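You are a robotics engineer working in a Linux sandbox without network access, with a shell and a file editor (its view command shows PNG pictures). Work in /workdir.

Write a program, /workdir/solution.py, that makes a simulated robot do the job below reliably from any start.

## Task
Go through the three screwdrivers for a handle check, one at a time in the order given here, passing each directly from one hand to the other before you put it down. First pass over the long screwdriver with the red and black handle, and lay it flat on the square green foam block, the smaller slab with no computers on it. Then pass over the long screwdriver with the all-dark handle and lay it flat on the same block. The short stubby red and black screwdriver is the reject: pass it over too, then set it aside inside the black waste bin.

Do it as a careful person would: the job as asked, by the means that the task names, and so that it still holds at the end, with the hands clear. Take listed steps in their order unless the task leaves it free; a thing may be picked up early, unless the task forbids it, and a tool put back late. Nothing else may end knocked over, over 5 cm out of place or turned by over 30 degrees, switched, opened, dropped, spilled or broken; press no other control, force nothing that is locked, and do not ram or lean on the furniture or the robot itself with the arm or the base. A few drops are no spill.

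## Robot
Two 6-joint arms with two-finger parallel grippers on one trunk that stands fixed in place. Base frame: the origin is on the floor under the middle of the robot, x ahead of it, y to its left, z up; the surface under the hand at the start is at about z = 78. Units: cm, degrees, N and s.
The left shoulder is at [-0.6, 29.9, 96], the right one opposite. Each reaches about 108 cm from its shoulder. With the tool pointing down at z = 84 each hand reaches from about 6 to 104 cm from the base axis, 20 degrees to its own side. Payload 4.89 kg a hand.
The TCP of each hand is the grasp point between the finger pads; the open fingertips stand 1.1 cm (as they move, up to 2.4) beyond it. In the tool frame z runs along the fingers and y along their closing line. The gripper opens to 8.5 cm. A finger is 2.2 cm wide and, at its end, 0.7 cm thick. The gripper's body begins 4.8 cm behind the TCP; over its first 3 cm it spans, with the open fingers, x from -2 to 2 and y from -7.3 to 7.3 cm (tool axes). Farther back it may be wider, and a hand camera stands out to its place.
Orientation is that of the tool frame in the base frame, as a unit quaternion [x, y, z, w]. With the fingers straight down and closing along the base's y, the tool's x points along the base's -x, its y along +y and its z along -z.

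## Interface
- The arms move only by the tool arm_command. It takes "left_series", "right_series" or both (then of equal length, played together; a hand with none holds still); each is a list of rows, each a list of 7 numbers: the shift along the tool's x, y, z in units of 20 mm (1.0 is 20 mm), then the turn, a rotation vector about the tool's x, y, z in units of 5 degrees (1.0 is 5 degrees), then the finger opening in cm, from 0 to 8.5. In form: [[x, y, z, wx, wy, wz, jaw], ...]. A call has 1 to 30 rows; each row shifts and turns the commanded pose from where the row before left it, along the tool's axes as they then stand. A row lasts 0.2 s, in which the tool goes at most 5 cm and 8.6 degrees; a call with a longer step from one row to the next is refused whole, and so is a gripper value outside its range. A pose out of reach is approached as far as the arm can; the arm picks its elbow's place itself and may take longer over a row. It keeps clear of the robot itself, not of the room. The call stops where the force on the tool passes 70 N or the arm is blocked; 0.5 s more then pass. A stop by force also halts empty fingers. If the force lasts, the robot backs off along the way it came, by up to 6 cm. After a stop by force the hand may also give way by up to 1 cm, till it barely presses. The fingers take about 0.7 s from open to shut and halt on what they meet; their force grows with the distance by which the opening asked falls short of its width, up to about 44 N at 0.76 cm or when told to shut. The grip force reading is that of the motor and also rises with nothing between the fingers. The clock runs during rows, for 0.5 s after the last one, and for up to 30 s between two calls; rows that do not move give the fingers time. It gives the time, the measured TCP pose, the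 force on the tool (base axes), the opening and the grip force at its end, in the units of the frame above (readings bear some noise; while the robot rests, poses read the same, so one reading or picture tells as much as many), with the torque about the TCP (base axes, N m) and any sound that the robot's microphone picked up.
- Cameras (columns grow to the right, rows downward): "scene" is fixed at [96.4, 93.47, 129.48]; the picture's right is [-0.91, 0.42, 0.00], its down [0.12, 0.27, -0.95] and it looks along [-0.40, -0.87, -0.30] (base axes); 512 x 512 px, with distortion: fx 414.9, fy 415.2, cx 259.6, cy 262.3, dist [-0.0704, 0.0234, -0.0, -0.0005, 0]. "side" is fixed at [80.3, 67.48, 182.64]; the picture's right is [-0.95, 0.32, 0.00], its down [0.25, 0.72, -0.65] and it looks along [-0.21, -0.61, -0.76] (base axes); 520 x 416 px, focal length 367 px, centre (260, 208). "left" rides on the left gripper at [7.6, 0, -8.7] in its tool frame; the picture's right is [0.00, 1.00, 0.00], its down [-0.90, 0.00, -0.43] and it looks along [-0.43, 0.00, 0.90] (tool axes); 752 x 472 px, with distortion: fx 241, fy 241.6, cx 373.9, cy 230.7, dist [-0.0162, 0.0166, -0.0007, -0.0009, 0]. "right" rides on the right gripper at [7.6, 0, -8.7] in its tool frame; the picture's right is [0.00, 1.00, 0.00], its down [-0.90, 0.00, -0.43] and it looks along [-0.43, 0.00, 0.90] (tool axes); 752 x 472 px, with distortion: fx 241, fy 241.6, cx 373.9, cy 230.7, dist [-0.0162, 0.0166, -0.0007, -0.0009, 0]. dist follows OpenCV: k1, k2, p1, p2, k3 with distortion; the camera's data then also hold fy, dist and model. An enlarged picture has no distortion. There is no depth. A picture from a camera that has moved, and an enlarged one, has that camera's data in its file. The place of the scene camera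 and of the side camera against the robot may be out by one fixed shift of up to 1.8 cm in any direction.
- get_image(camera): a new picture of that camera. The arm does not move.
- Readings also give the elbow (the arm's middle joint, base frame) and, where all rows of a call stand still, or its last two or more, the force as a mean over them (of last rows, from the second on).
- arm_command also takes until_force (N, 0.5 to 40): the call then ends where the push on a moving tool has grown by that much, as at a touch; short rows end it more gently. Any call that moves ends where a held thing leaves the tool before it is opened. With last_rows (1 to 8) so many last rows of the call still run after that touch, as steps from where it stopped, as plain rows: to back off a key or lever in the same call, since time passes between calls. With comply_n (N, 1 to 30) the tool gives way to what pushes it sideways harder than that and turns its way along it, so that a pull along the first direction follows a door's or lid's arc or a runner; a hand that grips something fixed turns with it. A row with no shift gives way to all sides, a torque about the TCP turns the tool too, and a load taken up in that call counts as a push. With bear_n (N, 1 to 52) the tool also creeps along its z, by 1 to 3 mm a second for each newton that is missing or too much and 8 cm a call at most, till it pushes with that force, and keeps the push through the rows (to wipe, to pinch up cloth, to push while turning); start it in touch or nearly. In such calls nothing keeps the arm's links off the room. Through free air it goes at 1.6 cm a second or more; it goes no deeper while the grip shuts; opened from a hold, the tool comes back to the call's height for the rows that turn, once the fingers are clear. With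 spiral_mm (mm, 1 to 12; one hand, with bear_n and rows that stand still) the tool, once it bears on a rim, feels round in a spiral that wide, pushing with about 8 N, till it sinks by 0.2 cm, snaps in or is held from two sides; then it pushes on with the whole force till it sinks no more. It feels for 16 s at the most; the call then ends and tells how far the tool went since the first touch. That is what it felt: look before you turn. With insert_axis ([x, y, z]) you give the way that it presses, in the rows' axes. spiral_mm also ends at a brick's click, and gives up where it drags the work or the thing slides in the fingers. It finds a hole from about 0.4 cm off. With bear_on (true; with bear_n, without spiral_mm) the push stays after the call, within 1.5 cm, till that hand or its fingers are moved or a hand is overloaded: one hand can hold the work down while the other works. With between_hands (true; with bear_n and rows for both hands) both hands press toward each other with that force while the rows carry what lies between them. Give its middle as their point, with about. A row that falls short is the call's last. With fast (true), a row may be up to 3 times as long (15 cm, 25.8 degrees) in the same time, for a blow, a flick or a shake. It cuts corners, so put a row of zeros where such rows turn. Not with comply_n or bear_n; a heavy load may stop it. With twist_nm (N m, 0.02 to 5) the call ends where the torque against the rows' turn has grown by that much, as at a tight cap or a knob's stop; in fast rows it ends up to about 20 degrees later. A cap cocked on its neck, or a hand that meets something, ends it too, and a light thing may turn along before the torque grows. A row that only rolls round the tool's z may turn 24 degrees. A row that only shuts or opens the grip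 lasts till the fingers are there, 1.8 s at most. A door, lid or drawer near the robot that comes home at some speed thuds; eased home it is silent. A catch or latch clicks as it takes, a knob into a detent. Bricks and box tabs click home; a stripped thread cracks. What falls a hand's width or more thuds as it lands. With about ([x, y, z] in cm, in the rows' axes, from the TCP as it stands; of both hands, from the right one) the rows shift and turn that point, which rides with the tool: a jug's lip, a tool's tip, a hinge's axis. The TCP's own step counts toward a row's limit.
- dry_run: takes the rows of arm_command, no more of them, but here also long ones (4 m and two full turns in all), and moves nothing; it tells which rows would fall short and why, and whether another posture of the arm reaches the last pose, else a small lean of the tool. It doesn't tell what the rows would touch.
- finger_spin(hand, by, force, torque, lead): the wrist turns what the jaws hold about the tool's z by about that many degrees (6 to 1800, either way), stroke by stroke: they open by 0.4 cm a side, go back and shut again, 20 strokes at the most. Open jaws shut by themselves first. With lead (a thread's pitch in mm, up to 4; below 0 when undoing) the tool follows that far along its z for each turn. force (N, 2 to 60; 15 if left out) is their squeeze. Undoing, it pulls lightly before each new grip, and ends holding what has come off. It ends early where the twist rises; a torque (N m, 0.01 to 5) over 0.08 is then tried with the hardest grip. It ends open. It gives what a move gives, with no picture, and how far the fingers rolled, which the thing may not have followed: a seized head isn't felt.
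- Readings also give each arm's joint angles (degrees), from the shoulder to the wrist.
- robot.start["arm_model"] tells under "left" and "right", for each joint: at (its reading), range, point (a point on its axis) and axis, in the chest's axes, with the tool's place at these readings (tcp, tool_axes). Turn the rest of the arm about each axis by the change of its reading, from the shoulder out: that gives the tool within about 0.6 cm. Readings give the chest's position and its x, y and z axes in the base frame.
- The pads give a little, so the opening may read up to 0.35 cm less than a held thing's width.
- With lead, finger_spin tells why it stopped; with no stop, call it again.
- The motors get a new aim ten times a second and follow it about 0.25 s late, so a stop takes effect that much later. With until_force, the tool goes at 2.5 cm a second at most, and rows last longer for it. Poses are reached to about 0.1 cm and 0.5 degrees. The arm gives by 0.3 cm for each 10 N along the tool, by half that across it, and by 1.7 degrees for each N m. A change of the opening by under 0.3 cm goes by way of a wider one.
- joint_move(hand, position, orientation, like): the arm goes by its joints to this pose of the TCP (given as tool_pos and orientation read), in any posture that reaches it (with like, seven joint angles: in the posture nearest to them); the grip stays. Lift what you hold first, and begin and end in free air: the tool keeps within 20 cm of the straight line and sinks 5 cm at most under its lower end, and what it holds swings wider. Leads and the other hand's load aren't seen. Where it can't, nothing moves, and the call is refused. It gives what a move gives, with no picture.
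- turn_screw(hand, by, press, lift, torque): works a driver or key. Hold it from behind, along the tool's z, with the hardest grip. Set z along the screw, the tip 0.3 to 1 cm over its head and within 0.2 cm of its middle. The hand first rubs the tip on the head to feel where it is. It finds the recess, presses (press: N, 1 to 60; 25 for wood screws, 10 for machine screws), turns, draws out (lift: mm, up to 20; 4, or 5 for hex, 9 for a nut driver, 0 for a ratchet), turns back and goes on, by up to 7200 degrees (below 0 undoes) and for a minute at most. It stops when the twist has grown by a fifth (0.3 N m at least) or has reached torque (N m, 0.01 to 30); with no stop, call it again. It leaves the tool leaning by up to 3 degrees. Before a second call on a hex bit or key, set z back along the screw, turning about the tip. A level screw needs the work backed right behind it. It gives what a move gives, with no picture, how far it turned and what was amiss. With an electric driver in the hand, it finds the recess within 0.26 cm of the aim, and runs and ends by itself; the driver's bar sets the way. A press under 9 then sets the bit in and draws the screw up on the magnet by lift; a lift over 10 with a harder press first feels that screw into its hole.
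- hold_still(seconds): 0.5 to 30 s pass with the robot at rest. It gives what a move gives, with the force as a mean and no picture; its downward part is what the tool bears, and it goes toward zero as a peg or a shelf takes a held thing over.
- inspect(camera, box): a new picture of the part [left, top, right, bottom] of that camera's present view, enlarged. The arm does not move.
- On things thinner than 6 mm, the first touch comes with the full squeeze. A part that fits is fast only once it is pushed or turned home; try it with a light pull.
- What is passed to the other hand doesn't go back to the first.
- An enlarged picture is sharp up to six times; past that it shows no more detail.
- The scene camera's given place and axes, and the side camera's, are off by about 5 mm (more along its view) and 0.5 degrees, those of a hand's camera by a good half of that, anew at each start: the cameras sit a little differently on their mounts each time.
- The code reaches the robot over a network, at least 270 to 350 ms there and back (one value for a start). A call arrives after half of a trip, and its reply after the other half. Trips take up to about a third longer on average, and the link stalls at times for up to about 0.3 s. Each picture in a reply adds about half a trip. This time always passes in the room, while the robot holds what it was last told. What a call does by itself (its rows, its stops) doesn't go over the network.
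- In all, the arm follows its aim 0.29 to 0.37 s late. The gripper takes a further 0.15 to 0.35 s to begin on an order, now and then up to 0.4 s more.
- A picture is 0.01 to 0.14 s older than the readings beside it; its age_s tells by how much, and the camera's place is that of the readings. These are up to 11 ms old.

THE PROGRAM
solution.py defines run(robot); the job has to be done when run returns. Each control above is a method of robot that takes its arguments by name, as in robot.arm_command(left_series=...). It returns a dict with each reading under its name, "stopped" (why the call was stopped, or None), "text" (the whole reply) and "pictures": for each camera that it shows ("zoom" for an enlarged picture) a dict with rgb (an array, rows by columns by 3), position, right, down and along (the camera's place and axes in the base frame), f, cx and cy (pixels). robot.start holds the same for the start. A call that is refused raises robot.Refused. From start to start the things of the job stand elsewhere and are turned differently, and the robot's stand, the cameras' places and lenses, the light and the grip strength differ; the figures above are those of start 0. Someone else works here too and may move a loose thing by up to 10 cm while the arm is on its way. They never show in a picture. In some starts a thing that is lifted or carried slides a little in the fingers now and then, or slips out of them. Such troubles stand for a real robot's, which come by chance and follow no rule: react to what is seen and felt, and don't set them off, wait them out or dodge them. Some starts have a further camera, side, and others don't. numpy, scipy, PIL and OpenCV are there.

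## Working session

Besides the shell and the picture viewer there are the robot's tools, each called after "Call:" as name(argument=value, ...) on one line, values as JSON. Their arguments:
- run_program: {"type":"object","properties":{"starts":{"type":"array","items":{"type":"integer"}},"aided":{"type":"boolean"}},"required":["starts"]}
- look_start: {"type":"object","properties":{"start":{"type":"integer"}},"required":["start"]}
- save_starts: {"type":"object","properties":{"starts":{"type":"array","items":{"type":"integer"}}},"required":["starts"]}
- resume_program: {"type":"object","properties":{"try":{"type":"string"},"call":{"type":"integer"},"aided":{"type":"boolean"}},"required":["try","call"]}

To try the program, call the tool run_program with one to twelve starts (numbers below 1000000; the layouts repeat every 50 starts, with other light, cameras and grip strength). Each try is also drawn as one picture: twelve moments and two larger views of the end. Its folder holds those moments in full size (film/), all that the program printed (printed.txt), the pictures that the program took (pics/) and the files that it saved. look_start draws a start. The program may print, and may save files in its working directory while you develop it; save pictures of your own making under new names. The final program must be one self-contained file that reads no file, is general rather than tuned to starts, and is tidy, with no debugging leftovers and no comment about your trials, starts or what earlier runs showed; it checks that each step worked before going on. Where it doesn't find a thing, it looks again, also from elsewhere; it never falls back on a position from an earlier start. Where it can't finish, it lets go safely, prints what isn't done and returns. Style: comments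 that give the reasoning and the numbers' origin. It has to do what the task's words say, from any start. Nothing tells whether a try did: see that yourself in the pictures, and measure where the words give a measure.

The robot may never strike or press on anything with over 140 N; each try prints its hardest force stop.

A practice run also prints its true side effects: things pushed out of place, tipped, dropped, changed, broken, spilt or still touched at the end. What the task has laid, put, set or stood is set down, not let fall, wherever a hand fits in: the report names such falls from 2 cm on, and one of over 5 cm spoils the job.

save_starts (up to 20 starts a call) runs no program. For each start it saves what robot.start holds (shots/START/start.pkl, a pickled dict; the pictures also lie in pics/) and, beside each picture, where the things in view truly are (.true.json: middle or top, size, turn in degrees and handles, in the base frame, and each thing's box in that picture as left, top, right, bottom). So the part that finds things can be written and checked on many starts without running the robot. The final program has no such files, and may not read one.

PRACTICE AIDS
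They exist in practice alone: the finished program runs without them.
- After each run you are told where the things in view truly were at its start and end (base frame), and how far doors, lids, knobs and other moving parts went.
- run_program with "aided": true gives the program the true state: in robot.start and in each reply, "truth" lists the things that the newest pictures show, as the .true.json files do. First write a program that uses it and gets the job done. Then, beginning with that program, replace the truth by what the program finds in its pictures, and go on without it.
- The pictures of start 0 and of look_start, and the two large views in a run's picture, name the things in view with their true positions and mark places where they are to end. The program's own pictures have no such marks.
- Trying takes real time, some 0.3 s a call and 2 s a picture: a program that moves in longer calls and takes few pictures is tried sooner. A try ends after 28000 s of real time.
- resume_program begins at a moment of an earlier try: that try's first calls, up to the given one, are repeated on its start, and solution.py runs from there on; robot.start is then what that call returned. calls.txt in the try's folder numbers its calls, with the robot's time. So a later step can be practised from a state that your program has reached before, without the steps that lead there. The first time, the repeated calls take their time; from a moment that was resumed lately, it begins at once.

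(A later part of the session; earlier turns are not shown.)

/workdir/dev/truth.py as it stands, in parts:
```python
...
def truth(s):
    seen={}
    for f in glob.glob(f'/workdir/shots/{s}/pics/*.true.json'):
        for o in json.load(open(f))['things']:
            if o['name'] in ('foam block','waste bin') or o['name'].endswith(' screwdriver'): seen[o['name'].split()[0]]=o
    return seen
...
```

```bash
cd /workdir; cat src/aided_job.py src/exp1.py; for f in dev/*.py; do echo "### $f"; cat $f; done
```

```text
import json, time
Foam=namedtuple("Foam","xy yaw")
KEY={RED.name:'flat',DARK.name:'cross',STUBBY.name:'stubby'}
np.set_printoptions(precision=2,suppress=True)
class Spy:
    def __init__(s,robot): s.r=robot; s.start=robot.start; s.Refused=robot.Refused; s.last=robot.start; s.T={}; s.log=[]; s.note(robot.start); s.tag=''
    def note(s,r):
        for o in r.get('truth') or []:
            k=o['name'].split()[0]
            if o['name'] in ('foam block','waste bin') or o['name'].endswith(' screwdriver'): s.T[k]=o
    def __getattr__(s,n):
        def f(**kw):
            r=getattr(s.r,n)(**kw)
            if r.get('pictures'):
                s.note(r)
                s.log.append(dict(tag=s.tag,call=n,kw=kw,pic=list(r['pictures'].values())[0],truth=r.get('truth'),T=dict(s.T),readings={k:v for k,v in s.last.items() if k not in ('pictures','text','truth')}))
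            else:
                s.last=r
                extra=[l for l in r['text'].split('\n') if not l.startswith(('clock','left_','right_','chest','left joints','right joints','truth'))]
                if r['stopped'] or extra: print('   !',r['clock'],r['stopped'],extra,r['left_width'],r['right_width'],r['left_force'],r['right_force'])
            return r
        return f
def run(robot):
    import pickle
    spy=Spy(robot)
    try: aided(spy)
    finally: pickle.dump(spy.log,open('log.pkl','wb'))
def aided(robot):
    H=Hands(robot); T=robot.T
    def look(tag,*cams):
        robot.tag=tag
        for c in cams: robot.get_image(camera=c)
    def zoom(tag,hand,P,half):
        pic=robot.log[[i for i,l in enumerate(robot.log) if l['call']=='get_image' and l['kw']['camera']==hand][-1]]['pic']
        d=P-pic['position']; z=d@pic['along']; u=pic['f']*(d@pic['right'])/z+pic['cx']; v=pic['f']*(d@pic['down'])/z+pic['cy']; r=half*pic['f']/z
        robot.tag=tag
        robot.inspect(camera=hand,box=[int(max(0,u-r)),int(max(0,v-r)),int(min(751,u+r)),int(min(471,v+r))])
    binxy=lambda: np.array(T['waste']['centre'][:2])
    foam=lambda: Foam(np.array(T['foam']['centre'][:2]),T['foam']['yaw']+90-11)
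    def lying(d):
        o=T[KEY[d.name]]; return resting(d,d.length/2,o['centre'][:2],o['yaw'],o['foot_top_z'][0])
    def rel(tag,hand,d):
        o=T[KEY[d.name]]; P=H.pose(hand); c=np.array(o['centre']); h=np.array(o['handles'][0])
        want=point_on(H.load[hand][1],d.length/2) if H.load[hand] else 0
        print('  ',tag,hand,'t',H.readings['clock'],'centre in tool',P.R.T@(c-P.p),'want',want,'axis',P.R.T@unit(c-h),'yaw',o['yaw'],'tilt',o['tilt'],'w',H.width(hand),'F',H.readings[hand+'_force'],H.readings[hand+'_moment'])
    def state(tag): print(tag,{k:(o['centre'],o['yaw'],o['tilt']) for k,o in T.items()})
    state('start')
    H.travel('right',stations('right')[0],binxy()); H.travel('left',stations('left')[0],binxy())
    look('survey','left','right'); state('survey')
    for d in (RED,DARK,STUBBY): zoom('zoom '+KEY[d.name],d.giver if d is not STUBBY else 'right',np.array(T[KEY[d.name]]['centre']),15)
    near=np.mean([T[k]['centre'][0] for k in ('flat','cross','stubby')])
    nb=None
    for d in (RED,DARK,STUBBY):
      k=KEY[d.name]; g=d.giver; r=OTHER[g]
      for attempt in range(3):
       try:
        print('==',k)
        H.travel(r,stations(r)[1],binxy())
        for i in range(3):
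            line=lying(d); G=plan_pick(g,d,line,d.first,binxy())
            H.travel(g,backed(G.pose,HOVER),binxy())
            look('hover '+k,g)
            if np.linalg.norm(lying(d).butt-line.butt)<0.5: break
            state('moved')
        H.set_jaw(g,wide_for(d,d.first))
        H.straight(g,backed(G.pose,4)); look('close '+k,g)
        if np.linalg.norm(lying(d).butt-line.butt)>0.5: state('moved late'); H.straight(g,backed(G.pose,HOVER)); continue
        H.straight(g,G.pose,0.5,until_force=8)
        H.set_jaw(g,0); H.load[g]=(d,G.hold); look('gripped '+k,g); rel('gripped',g,d)
        H.straight(g,backed(G.pose,HOVER)); look('lifted '+k,g); rel('lifted',g,d)
        if d is STUBBY: hold=taker_hold(d,BIN_LEAN)
        else: hold=plan_laying(r,d,[taker_hold(d,l) for l in LEANS],foam(),binxy(),nb,DARK if d is RED else None).hold
        P=plan_pass(g,d,G.hold,hold,near,binxy())
        H.travel(g,P.giver,binxy()); H.travel(r,backed(P.taker,STAND_OFF),binxy())
        look('offer '+k,g,r); rel('offer',g,d)
        H.set_jaw(r,wide_for(d,d.second) if d is not STUBBY else 3.0)
        o=T[k]; c=np.array(o['centre']); ln=in_base(H.pose(g),G.hold); shift=c-point_on(ln,d.length/2); print('   shift',shift)
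        tp=Pose(P.taker.p+(shift if np.linalg.norm(shift)>0.4 else 0),P.taker.R)
        H.straight(r,backed(tp,3)); H.straight(r,tp,0.5,until_force=6); print('   taker err',H.pose(r).p-tp.p)
        H.set_jaw(r,0); look('both '+k,r,'side'); rel('both',g,d)
        H.load[r]=(d,hold); rel('both',r,d); H.load[g]=None
        H.set_jaw(g,wide_for(d,d.first)+0.6); H.straight(g,backed(P.giver,STAND_OFF)); H.set_jaw(g,OPEN)
        look('taken '+k,g,r); rel('taken',r,d)
        H.travel(g,stations(g)[0 if d is not STUBBY else 0],binxy())
        if d is STUBBY:
            PP=plan_binning(r,d,hold,binxy()); H.travel(r,PP[0],binxy()); b0=binxy()
            look('overbin '+k,g,r); rel('overbin',r,d)
            if np.linalg.norm(b0-binxy())>0.3: state('bin moved'); PP=plan_binning(r,d,hold,binxy()); H.travel(r,PP[0],binxy())
            H.follow(r,PP[:-1],1.5); H.straight(r,raised(PP[-1],1.2),0.5,until_force=6); st=H.straight(r,raised(PP[-1],-0.6),0.15,until_force=4)
            look('inbin '+k,r,'side','scene'); rel('inbin',r,d); print('   z',H.pose(r).p-PP[-1].p,T[k])
            H.load[r]=None; H.set_jaw(r,3.0); look('released '+k,r); print(T[k])
            H.follow(r,[H.pose(r)]+PP[-2::-1],1.5); H.set_jaw(r,OPEN); look('done '+k,r); print(T[k])
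        else:
            for i in range(3):
                f0=foam(); L=plan_laying(r,d,[hold],f0,binxy(),nb,DARK if d is RED else None)
                H.travel(r,backed(L.pose,6),binxy()); look('overfoam '+k,g,r); rel('overfoam',r,d)
                if np.linalg.norm(f0.xy-foam().xy)<0.3: break
                state('foam moved')
            H.straight(r,raised(L.pose,1.2),1.0); H.straight(r,raised(L.pose,-1.0),0.15,until_force=5)
            look('down '+k,r); rel('down',r,d); print('   z',H.pose(r).p-L.pose.p,T[k])
            H.load[r]=None; H.set_jaw(r,wide_for(d,d.second)-0.4); H.straight(r,backed(L.pose,6)); H.set_jaw(r,OPEN)
            look('done '+k,g,r); print(T[k]); nb=driver_balls(d,lying(d))
        H.travel(r,stations(r)[0],binxy()); look('after '+k,g,r); state('after')
        break
       except Slipped as e:
        print('SLIP',e,H.readings['clock'],H.pose(g).p,H.pose(r).p)
        for h in (g,r): H.set_jaw(h,OPEN); H.load[h]=None
        look('slipped '+k,g,r); state('slipped')
        for h in (g,r): H.travel(h,stations(h)[0],binxy())
        look('survey','left','right'); state('survey')
import json, time
Foam=namedtuple("Foam","xy yaw")
KEY={RED.name:'flat',DARK.name:'cross',STUBBY.name:'stubby'}
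np.set_printoptions(precision=2,suppress=True)
class Spy:
    def __init__(s,robot): s.r=robot; s.start=robot.start; s.Refused=robot.Refused; s.last=robot.start; s.T={}; s.log=[]; s.note(robot.start); s.tag=''
    def note(s,r):
        for o in r.get('truth') or []:
            k=o['name'].split()[0]
            if o['name'] in ('foam block','waste bin') or o['name'].endswith(' screwdriver'): s.T[k]=o
    def __getattr__(s,n):
        def f(**kw):
            r=getattr(s.r,n)(**kw)
            if r.get('pictures'):
                s.note(r)
                s.log.append(dict(tag=s.tag,call=n,kw=kw,pic=list(r['pictures'].values())[0],truth=r.get('truth'),T=dict(s.T),readings={k:v for k,v in s.last.items() if k not in ('pictures','text','truth')}))
            else:
                s.last=r
                extra=[l for l in r['text'].split('\n') if not l.startswith(('clock','left_','right_','chest','left joints','right joints','truth'))]
                if r['stopped'] or extra: 0 and print('   !',r['clock'],r['stopped'],extra,r['left_width'],r['right_width'],r['left_force'],r['right_force'])
            return r
        return f
def run(robot):
    import pickle
    spy=Spy(robot)
    try: aided(spy)
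    finally: pickle.dump(spy.log,open('log.pkl','wb'))
def aided(robot):
    H=Hands(robot); T=robot.T
    def look(tag,*cams):
        robot.tag=tag
        for c in cams: robot.get_image(camera=c)
    def zoom(tag,hand,P,half):
        pic=robot.log[[i for i,l in enumerate(robot.log) if l['call']=='get_image' and l['kw']['camera']==hand][-1]]['pic']
        d=P-pic['position']; z=d@pic['along']; u=pic['f']*(d@pic['right'])/z+pic['cx']; v=pic['f']*(d@pic['down'])/z+pic['cy']; r=half*pic['f']/z
        robot.tag=tag
        robot.inspect(camera=hand,box=[int(max(0,u-r)),int(max(0,v-r)),int(min(751,u+r)),int(min(471,v+r))])
    binxy=lambda: np.array(T['waste']['centre'][:2])
    foam=lambda: Foam(np.array(T['foam']['centre'][:2]),T['foam']['yaw']+90-11)
    def lying(d):
        o=T[KEY[d.name]]; return resting(d,d.length/2,o['centre'][:2],o['yaw'],o['foot_top_z'][0])
    def rel(tag,hand,d):
        o=T[KEY[d.name]]; P=H.pose(hand); c=np.array(o['centre']); h=np.array(o['handles'][0])
        want=point_on(H.load[hand][1],d.length/2) if H.load[hand] else 0
        print('  ',tag,hand,'t',H.readings['clock'],'centre in tool',P.R.T@(c-P.p),'want',want,'axis',P.R.T@unit(c-h),'yaw',o['yaw'],'tilt',o['tilt'],'w',H.width(hand),'F',H.readings[hand+'_force'],H.readings[hand+'_moment'])
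    def state(tag): print(tag,{k:(o['centre'],o['yaw'],o['tilt']) for k,o in T.items()})

    global SPLAY
    b=binxy()
    def pick(g,d,s,roll=0):
        line=lying(d); line=resting(d,d.length/2,T[KEY[d.name]]['centre'][:2],T[KEY[d.name]]['yaw'],DESK)
        G=plan_pick(g,d,line,s,b); G=grasp_on(d,line,s,np.sign(G.hold.axis[0]),roll,0)
        H.set_jaw(g,wide_for(d,s)+0.5)
        if np.linalg.norm(H.pose(g).p-G.pose.p)>9: H.travel(g,backed(G.pose,6),b)
        else: H.straight(g,backed(G.pose,4))
        H.straight(g,G.pose,1.0); H.set_jaw(g,0); H.load[g]=(d,G.hold); H.straight(g,raised(G.pose,4))
        return G,line
    if T['flat']['yaw']==-48:
      for g,d in (('left',RED),):
        k=KEY[d.name]
        for roll in (12,-12,20,-20,28,-28,35,35,35,35,35,35,35,35,35,35,35):
            G,line=pick(g,d,4.0,-roll*0.35 if abs(roll)>30 else 0); w=H.width(g)
            P=tool_pose(G.hold,line,roll*0.65 if abs(roll)>30 else roll)
            H.straight(g,raised(P,3)); H.straight(g,raised(P,1.2)); H.straight(g,raised(P,-0.6),0.2,until_force=4)
            H.load[g]=None; H.set_jaw(g,5); H.straight(g,backed(H.pose(g),6)); look('roll',g)
            print('ROLL',roll,w,T[k]['tilt'],T[k]['centre'],T[k]['handles'],T[k]['yaw'])
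    else:
        SPLAY=88
        d=RED;g='left';r='right';k='flat'
        H.travel(r,stations(r)[1],b)
        G,line=pick(g,d,2.6)
        H.straight(g,raised(G.pose,13))
        hold=plan_laying(r,d,[taker_hold(d,l) for l in LEANS],foam(),b,None,None).hold
        P=plan_pass(g,d,G.hold,hold,55,b); print(P)
        H.travel(g,P.giver,b); H.travel(r,backed(P.taker,STAND_OFF),b); H.set_jaw(r,5.2)
        H.straight(r,P.taker,1.0,until_force=6); H.set_jaw(r,0); look('both',r); rel('both',g,d)
        H.load[r]=(d,hold); H.load[g]=None; H.set_jaw(g,6); H.straight(g,backed(P.giver,STAND_OFF)); H.travel(g,stations(g)[1],b)
        L=plan_laying(r,d,[hold],foam(),b,None,None); H.travel(r,backed(L.pose,6),b)
        H.straight(r,raised(L.pose,1.2),1.0); H.straight(r,raised(L.pose,-1.0),0.15,until_force=5); look('down',r); print(T[k])
        H.load[r]=None; H.set_jaw(r,4.8); H.straight(r,backed(L.pose,8)); look('done',r); print(T[k])
### dev/geo.py
import numpy as np,cv2,json
def load(path):
    p=json.load(open(path+'.json')); p={k:(np.array(v) if isinstance(v,list) else v) for k,v in p.items()}
    p['rgb']=cv2.imread(path+'.png')[...,::-1].copy(); return p
def project(pic,P):
    d=np.asarray(P,float)-pic['position']
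    z=np.maximum(d@pic['along'],1e-3); x=d@pic['right']/z; y=d@pic['down']/z
    if 'dist' in pic:
        k1,k2,p1,p2,k3=pic['dist']; r=x*x+y*y; g=1+k1*r+k2*r*r+k3*r**3
        x,y=x*g+2*p1*x*y+p2*(r+2*x*x),y*g+p1*(r+2*y*y)+2*p2*x*y
    return np.stack([pic['f']*x+pic['cx'],pic.get('fy',pic['f'])*y+pic['cy']],-1)
def plane(pic,o,u,v,us,vs,res,grid=True):
    a=np.arange(*us,res); b=np.arange(*vs,res)
    P=np.array(o)+a[None,:,None]*np.array(u)+b[:,None,None]*np.array(v)
    uv=project(pic,P).astype(np.float32)
    im=cv2.remap(pic['rgb'],uv[...,0],uv[...,1],cv2.INTER_CUBIC)
    if grid:
        g=im.copy()
        st=grid if grid is not True else 1
        for k in range(int(np.ceil(us[0])),int(us[1])+1):
            if k%st==0:
                x=int(round((k-us[0])/res)); cv2.line(g,(x,0),(x,im.shape[0]),(0,255,255) if k%5==0 else (255,255,255),1)
                if k%5==0: cv2.putText(im,str(k),(x+2,12),0,0.45,(0,255,255),1)
        for k in range(int(np.ceil(vs[0])),int(vs[1])+1):
            if k%st==0:
                y=int(round((k-vs[0])/res)); cv2.line(g,(0,y),(im.shape[1],y),(0,255,255) if k%5==0 else (255,255,255),1)
                if k%5==0: cv2.putText(im,str(k),(2,y-2),0,0.45,(0,255,255),1)
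        im=cv2.addWeighted(im,0.75,g,0.25,0)
    return im
### dev/mf.py
import sys,cv2
sys.path.insert(0,'/workdir/dev')
from mont import mont
cols=int(sys.argv[1]); sc=float(sys.argv[2])
ims=[]
for f in sys.argv[3:]:
    i=cv2.imread(f)[...,::-1].copy()
    if sc!=1: i=cv2.resize(i,None,fx=sc,fy=sc,interpolation=cv2.INTER_AREA if sc<1 else cv2.INTER_CUBIC)
    cv2.putText(i,f.split('/')[-1][:-4],(5,15),0,0.5,(255,255,0),1)
    ims.append(i)
mont(ims,cols,'/workdir/dev/m.png')
### dev/mont.py
import pickle,sys,cv2,numpy as np
def mont(ims,cols,path):
    h=max(i.shape[0] for i in ims); w=max(i.shape[1] for i in ims)
    rows=(len(ims)+cols-1)//cols
    M=np.zeros((rows*h,cols*w,3),np.uint8)
    for k,i in enumerate(ims):
        if i.ndim==2: i=np.dstack([i]*3)
        M[k//cols*h:k//cols*h+i.shape[0],k%cols*w:k%cols*w+i.shape[1]]=i
    cv2.imwrite(path,M[...,::-1])
if __name__=='__main__':
    cam=sys.argv[1]; ims=[]
    for s in map(int,sys.argv[3:]):
        d=pickle.load(open(f'shots/{s}/start.pkl','rb'))
        i=d['pictures'][cam]['rgb'].copy()
        cv2.putText(i,str(s),(5,25),0,0.8,(255,255,0),2)
        ims.append(i)
    mont(ims,int(sys.argv[2]),'dev/m.png')
### dev/show.py
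import sys,pickle,cv2
sys.path.insert(0,'/workdir/dev')
from mont import mont
def log(run): return pickle.load(open(f'/workdir/runs/{run}/log.pkl','rb'))
if __name__=='__main__':
    L=log(sys.argv[1])
    if len(sys.argv)==2:
        print(' | '.join(f"{i} {l['tag']} {l['kw']['camera'][0]}" for i,l in enumerate(L))); sys.exit()
    cols=int(sys.argv[2]); sc=float(sys.argv[3]); ims=[]
    for i in map(int,sys.argv[4:]):
        im=cv2.resize(L[i]['pic']['rgb'],None,fx=sc,fy=sc,interpolation=cv2.INTER_AREA)
        cv2.putText(im,f"{i} {L[i]['tag']} {L[i]['kw']['camera']}",(5,15),0,0.5,(255,255,0),1); ims.append(im)
    mont(ims,cols,'/workdir/dev/m.png')
### dev/t_kin.py
exec(open('/workdir/src/a_geometry.py').read())
import sys; sys.path.insert(0,'/workdir/dev')
from truth import *
for s in (0,3,14):
    d=start(s)
    for h in ('left','right'):
        P=Pose(np.array(d[h+'_tool_pos']),Rotation.from_quat(d[h+'_orientation']).as_matrix())
        j=posture(h,P); print(j.elbow.round(1),d[h+'_elbow'],round(j.spin,1),d[h+'_joint angles'][-1])
import time
# flattest deposit in the bin
c=np.array([82.,-35.])
for name,drv,hold in [('shaft%d'%a,STUBBY,hold_at(7.7,180+a,1.0)) for a in (30,45,60,80)]+[('handle%d'%a,STUBBY,hold_at(2.2,a,1.2)) for a in (8,172,35,145)]:
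  res={}
  t=time.time()
  rng=np.random.default_rng(0)
  for rise in ((10,20,30,40,50,65) if name[0]=='s' else (0,-10,-20,-35)):
   for lift in ((0,) if name[0]=='s' else (0,1.5,3)):
    best=(-9,)
    def f(v):
        yaw,roll,dx,dy=v
        ax=heading(yaw,rise); al,ra=np.array(drv.profile+((9.4,0.1),)).T
        h=np.max(ra*np.cos(np.radians(rise))-al*ax[2])
        line=Line(np.array([c[0]+dx,c[1]+dy,78.4+h+lift]),ax)
        P=tool_pose(hold,line,roll); b=arm_balls('right',P,1.5 if name[0]=='s' else 4.5)
        if b is None: return -9,None
        return gap_to_bin(np.vstack([b,driver_balls(drv,line)]),c) if np.hypot(*(P.p[:2]-c))<9 else -9,P
    for yaw in range(0,360,45):
        v=np.array([yaw,0,0,0.]); g,P=f(v)
        for it in range(120):
            w=v+rng.normal(size=4)*[15,6,1.2,1.2]*(1-it/140); g2,P2=f(w)
            if g2>g: v,g,P=w,g2,P2
        if g>best[0]: best=(g,v,P)
    print(name,rise,lift,'gap %.1f'%best[0],best[1].round(0),'z',best[2].R[:,2].round(2),'tcp',(best[2].p-[*c,0]).round(1))
### dev/t_plan.py
exec(open('/workdir/src/a_geometry.py').read())
Foam=namedtuple("Foam","xy yaw")
exec(open('/workdir/src/c_plan.py').read())
import sys,time; sys.path.insert(0,'/workdir/dev')
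from truth import *
np.set_printoptions(precision=1,suppress=True)
def desc(h,P,o,b,load=None):
    j=posture(h,P); return 'tilt%2.0f g%.1f sl%.0f sp%4.0f'%(angle_between(P.R[:,2],-UP),min(9.9,gap_at(h,P,o,b,load)),j.slack,j.spin)
for s in map(int,sys.argv[1:]):
    T=truth(s); b=np.array(T['waste']['centre'][:2]); foam=Foam(np.array(T['foam']['centre'][:2]),T['foam']['yaw']+90-11)
    nb=None; near=np.mean([T[k]['centre'][0] for k in ('flat','cross','stubby')])
    for drv,k in ((RED,'flat'),(DARK,'cross'),(STUBBY,'stubby')):
        t=time.time()
        line=resting(drv,drv.length/2,T[k]['centre'][:2],T[k]['yaw'],DESK); g=drv.giver; r=OTHER[g]
        G=plan_pick(g,drv,line,drv.first,b)
        out=f'{s} {k:6s} '
        if G is None: print(out,'NO PICK'); continue
        out+='pick '+desc(g,G.pose,5,b)+' d%.1f'%(G.hold.butt+drv.first*G.hold.axis)[2]
        if drv is STUBBY:
            hold=taker_hold(drv,BIN_LEAN); PP=plan_binning(r,drv,hold,b); P=PP[-1]; out+=' top%.0f g%.1f'%(angle_between(PP[0].R[:,2],-UP),min(gap_at(r,q,2.4,b,(drv,hold)) for q in PP))
            out+=' | bin '+desc(r,P,2.4,b,(drv,hold))+' %s'%(P.p-[*b,0])
        else:
            L=plan_laying(r,drv,[taker_hold(drv,l) for l in LEANS],foam,b,nb,DARK if drv is RED else None)
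            if L is None: print(out,'NO LAY'); continue
            hold=L.hold; ln=in_base(L.pose,hold); nb=driver_balls(drv,ln)
            out+=' | lay '+desc(r,L.pose,5,b)+' lean%2.0f roll%2.0f turn%3.0f'%(abs(np.degrees(np.arcsin(hold.axis[2]))),abs(np.degrees(np.arcsin(L.pose.R[2,1]))),(yaw_of(ln.axis)-foam.yaw)%180)
        H=plan_pass(g,drv,G.hold,hold,near,b)
        if H is None: print(out,'NO PASS'); continue
        out+=' | pass %s yaw%4.0f sp %4.0f %4.0f'%(H.giver.p.round(0),yaw_of(H.giver.R@G.hold.axis),posture(g,H.giver).spin,posture(r,H.taker).spin)
        print(out,'%.1fs'%(time.time()-t))
### dev/truth.py
import pickle,json,glob,numpy as np
def truth(s):
    seen={}
    for f in glob.glob(f'/workdir/shots/{s}/pics/*.true.json'):
        for o in json.load(open(f))['things']:
            if o['name'] in ('foam block','waste bin') or o['name'].endswith(' screwdriver'): seen[o['name'].split()[0]]=o
    return seen
def start(s): return pickle.load(open(f'/workdir/shots/{s}/start.pkl','rb'))
```

```bash
cd /workdir; ls runs/005_start0 runs/006_start3 runs/006_start0; cat runs/006_start3/printed.txt | cut -c1-400; cat runs/006_start0/printed.txt | cut -c1-300; python3 -c "
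import sys; sys.path.insert(0,'dev')
from truth import *
for k,v in truth(0).items(): print(k,v)"
```

```text
runs/005_start0:
calls.txt
film
film.png
log.pkl
pics
printed.txt
solution.py

runs/006_start0:
calls.txt
film
film.png
log.pkl
pics
printed.txt
solution.py

runs/006_start3:
calls.txt
film
film.png
log.pkl
pics
printed.txt
solution.py
Pass(giver=Pose(p=array([52.02, 10.76, 98.03]), R=array([[ 0.9 , -0.02, -0.44],
       [-0.44, -0.03, -0.9 ],
       [ 0.  ,  1.  , -0.03]])), taker=Pose(p=array([54.55,  7.22, 98.03]), R=array([[-0.87,  0.02,  0.5 ],
       [ 0.5 ,  0.03,  0.87],
       [-0.  ,  1.  , -0.03]])))
   both left t 37.1 centre in tool [ 7.82 -0.12  1.1 ] want [7.98 0.   1.46] axis [ 1.   -0.02 -0.02] yaw -26.0 tilt 86 w 3.32 F [0.6, -0.7, 1.9] [-0.56, -0.01, -0.04]
{'name': 'flat screwdriver', 'centre': [71.9, 0.9, 81.2], 'size': [21.4, 3.4, 3.1], 'yaw': -89.0, 'tilt': 169, 'foot_top_z': [78.0, 84.3], 'handles': [[71.8, 6.9, 82.0]]}
{'name': 'flat screwdriver', 'centre': [72.1, 1.0, 81.2], 'size': [21.4, 3.4, 3.1], 'yaw': -90.0, 'tilt': 173, 'foot_top_z': [78.5, 84.0], 'handles': [[72.1, 7.0, 82.0]]}
ROLL 12 3.34 22 [59.7, 38.1, 79.5] [[55.7, 42.6, 79.5]] -47.0
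ROLL -12 3.39 0 [59.9, 38.3, 79.5] [[55.8, 42.6, 79.5]] -46.0
ROLL 20 3.33 22 [59.8, 38.2, 79.5] [[55.6, 42.6, 79.5]] -46.0
ROLL -20 3.36 0 [59.8, 38.3, 79.5] [[55.6, 42.7, 79.5]] -46.0
ROLL 28 3.34 22 [59.7, 38.4, 79.5] [[55.6, 42.8, 79.5]] -47.0
ROLL -28 3.37 22 [59.3, 37.9, 79.5] [[55.1, 42.3, 79.5]] -47.0
ROLL 35 3.47 65 [59.1, 37.7, 79.5] [[55.1, 42.2, 79.7]] -48.0
ROLL 35 3.33 101 [58.9, 37.5, 79.2] [[55.1, 42.1, 79.6]] -49.0
Traceback (most recent call last):
  File "solution.py", line 612, in run
    try: aided(spy)
         ~~~~~^^^^^
  File "solution.py", line 648, in aided
    G,line=pick(g,d,4.0,-roll*0.35 if abs(roll)>30 else 0); w=H.width(g)
           ~~~~^^^^^^^^^^^^^^^^^^^^^^^^^^^^^^^^^^^^^^^^^^^
  File "solution.py", line 642, in pick
    H.straight(g,G.pose,1.0); H.set_jaw(g,0); H.load[g]=(d,G.hold); H.straight(g,raised(G.pose,4))
                                                                    ~~~~~~~~~~^^^^^^^^^^^^^^^^^^^^
  File "solution.py", line 566, in straight
    return self.follow(hand, [self.pose(hand), goal], step, **options)
           ~~~~~~~~~~~^^^^^^^^^^^^^^^^^^^^^^^^^^^^^^^^^^^^^^^^^^^^^^^^
  File "solution.py", line 560, in follow
    self.check_grip(hand)
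    ~~~~~~~~~~~~~~~^^^^^^
  File "solution.py", line 536, in check_grip
    raise Slipped("it slipped out of the %s hand" % hand)
<run_path>.Slipped: it slipped out of the left hand
flat {'name': 'flat screwdriver', 'centre': [59.9, 38.3, 79.5], 'size': [21.4, 3.4, 3.1], 'yaw': -48.0, 'tilt': 0, 'foot_top_z': [78.0, 81.1], 'handles': [[55.9, 42.8, 79.5]], 'box': [449, 217, 528, 268]}
foam {'name': 'foam block', 'centre': [70.5, -0.3, 79.2], 'size': [19.2, 21.0, 2.5], 'yaw': 6.0, 'tilt': 0, 'foot_top_z': [78.0, 80.5], 'box': [302, 250, 374, 306]}
cross {'name': 'cross screwdriver', 'centre': [56.3, -39.5, 79.5], 'size': [20.4, 3.4, 3.1], 'yaw': 174.0, 'tilt': 0, 'foot_top_z': [78.0, 81.1], 'handles': [[61.9, -40.1, 79.5]], 'box': [165, 193, 190, 271]}
stubby {'name': 'stubby screwdriver', 'centre': [55.3, -18.1, 79.6], 'size': [9.5, 3.6, 3.3], 'yaw': -52.0, 'tilt': 0, 'foot_top_z': [78.0, 81.3], 'handles': [[53.7, -16.1, 79.6]], 'box': [249, 215, 278, 239]}
waste {'name': 'waste bin', 'centre': [83.2, -35.5, 91.5], 'size': [24.0, 24.0, 27.0], 'yaw': -166.0, 'tilt': 0, 'foot_top_z': [78.0, 105.0], 'box': [65, 286, 245, 453]}
```

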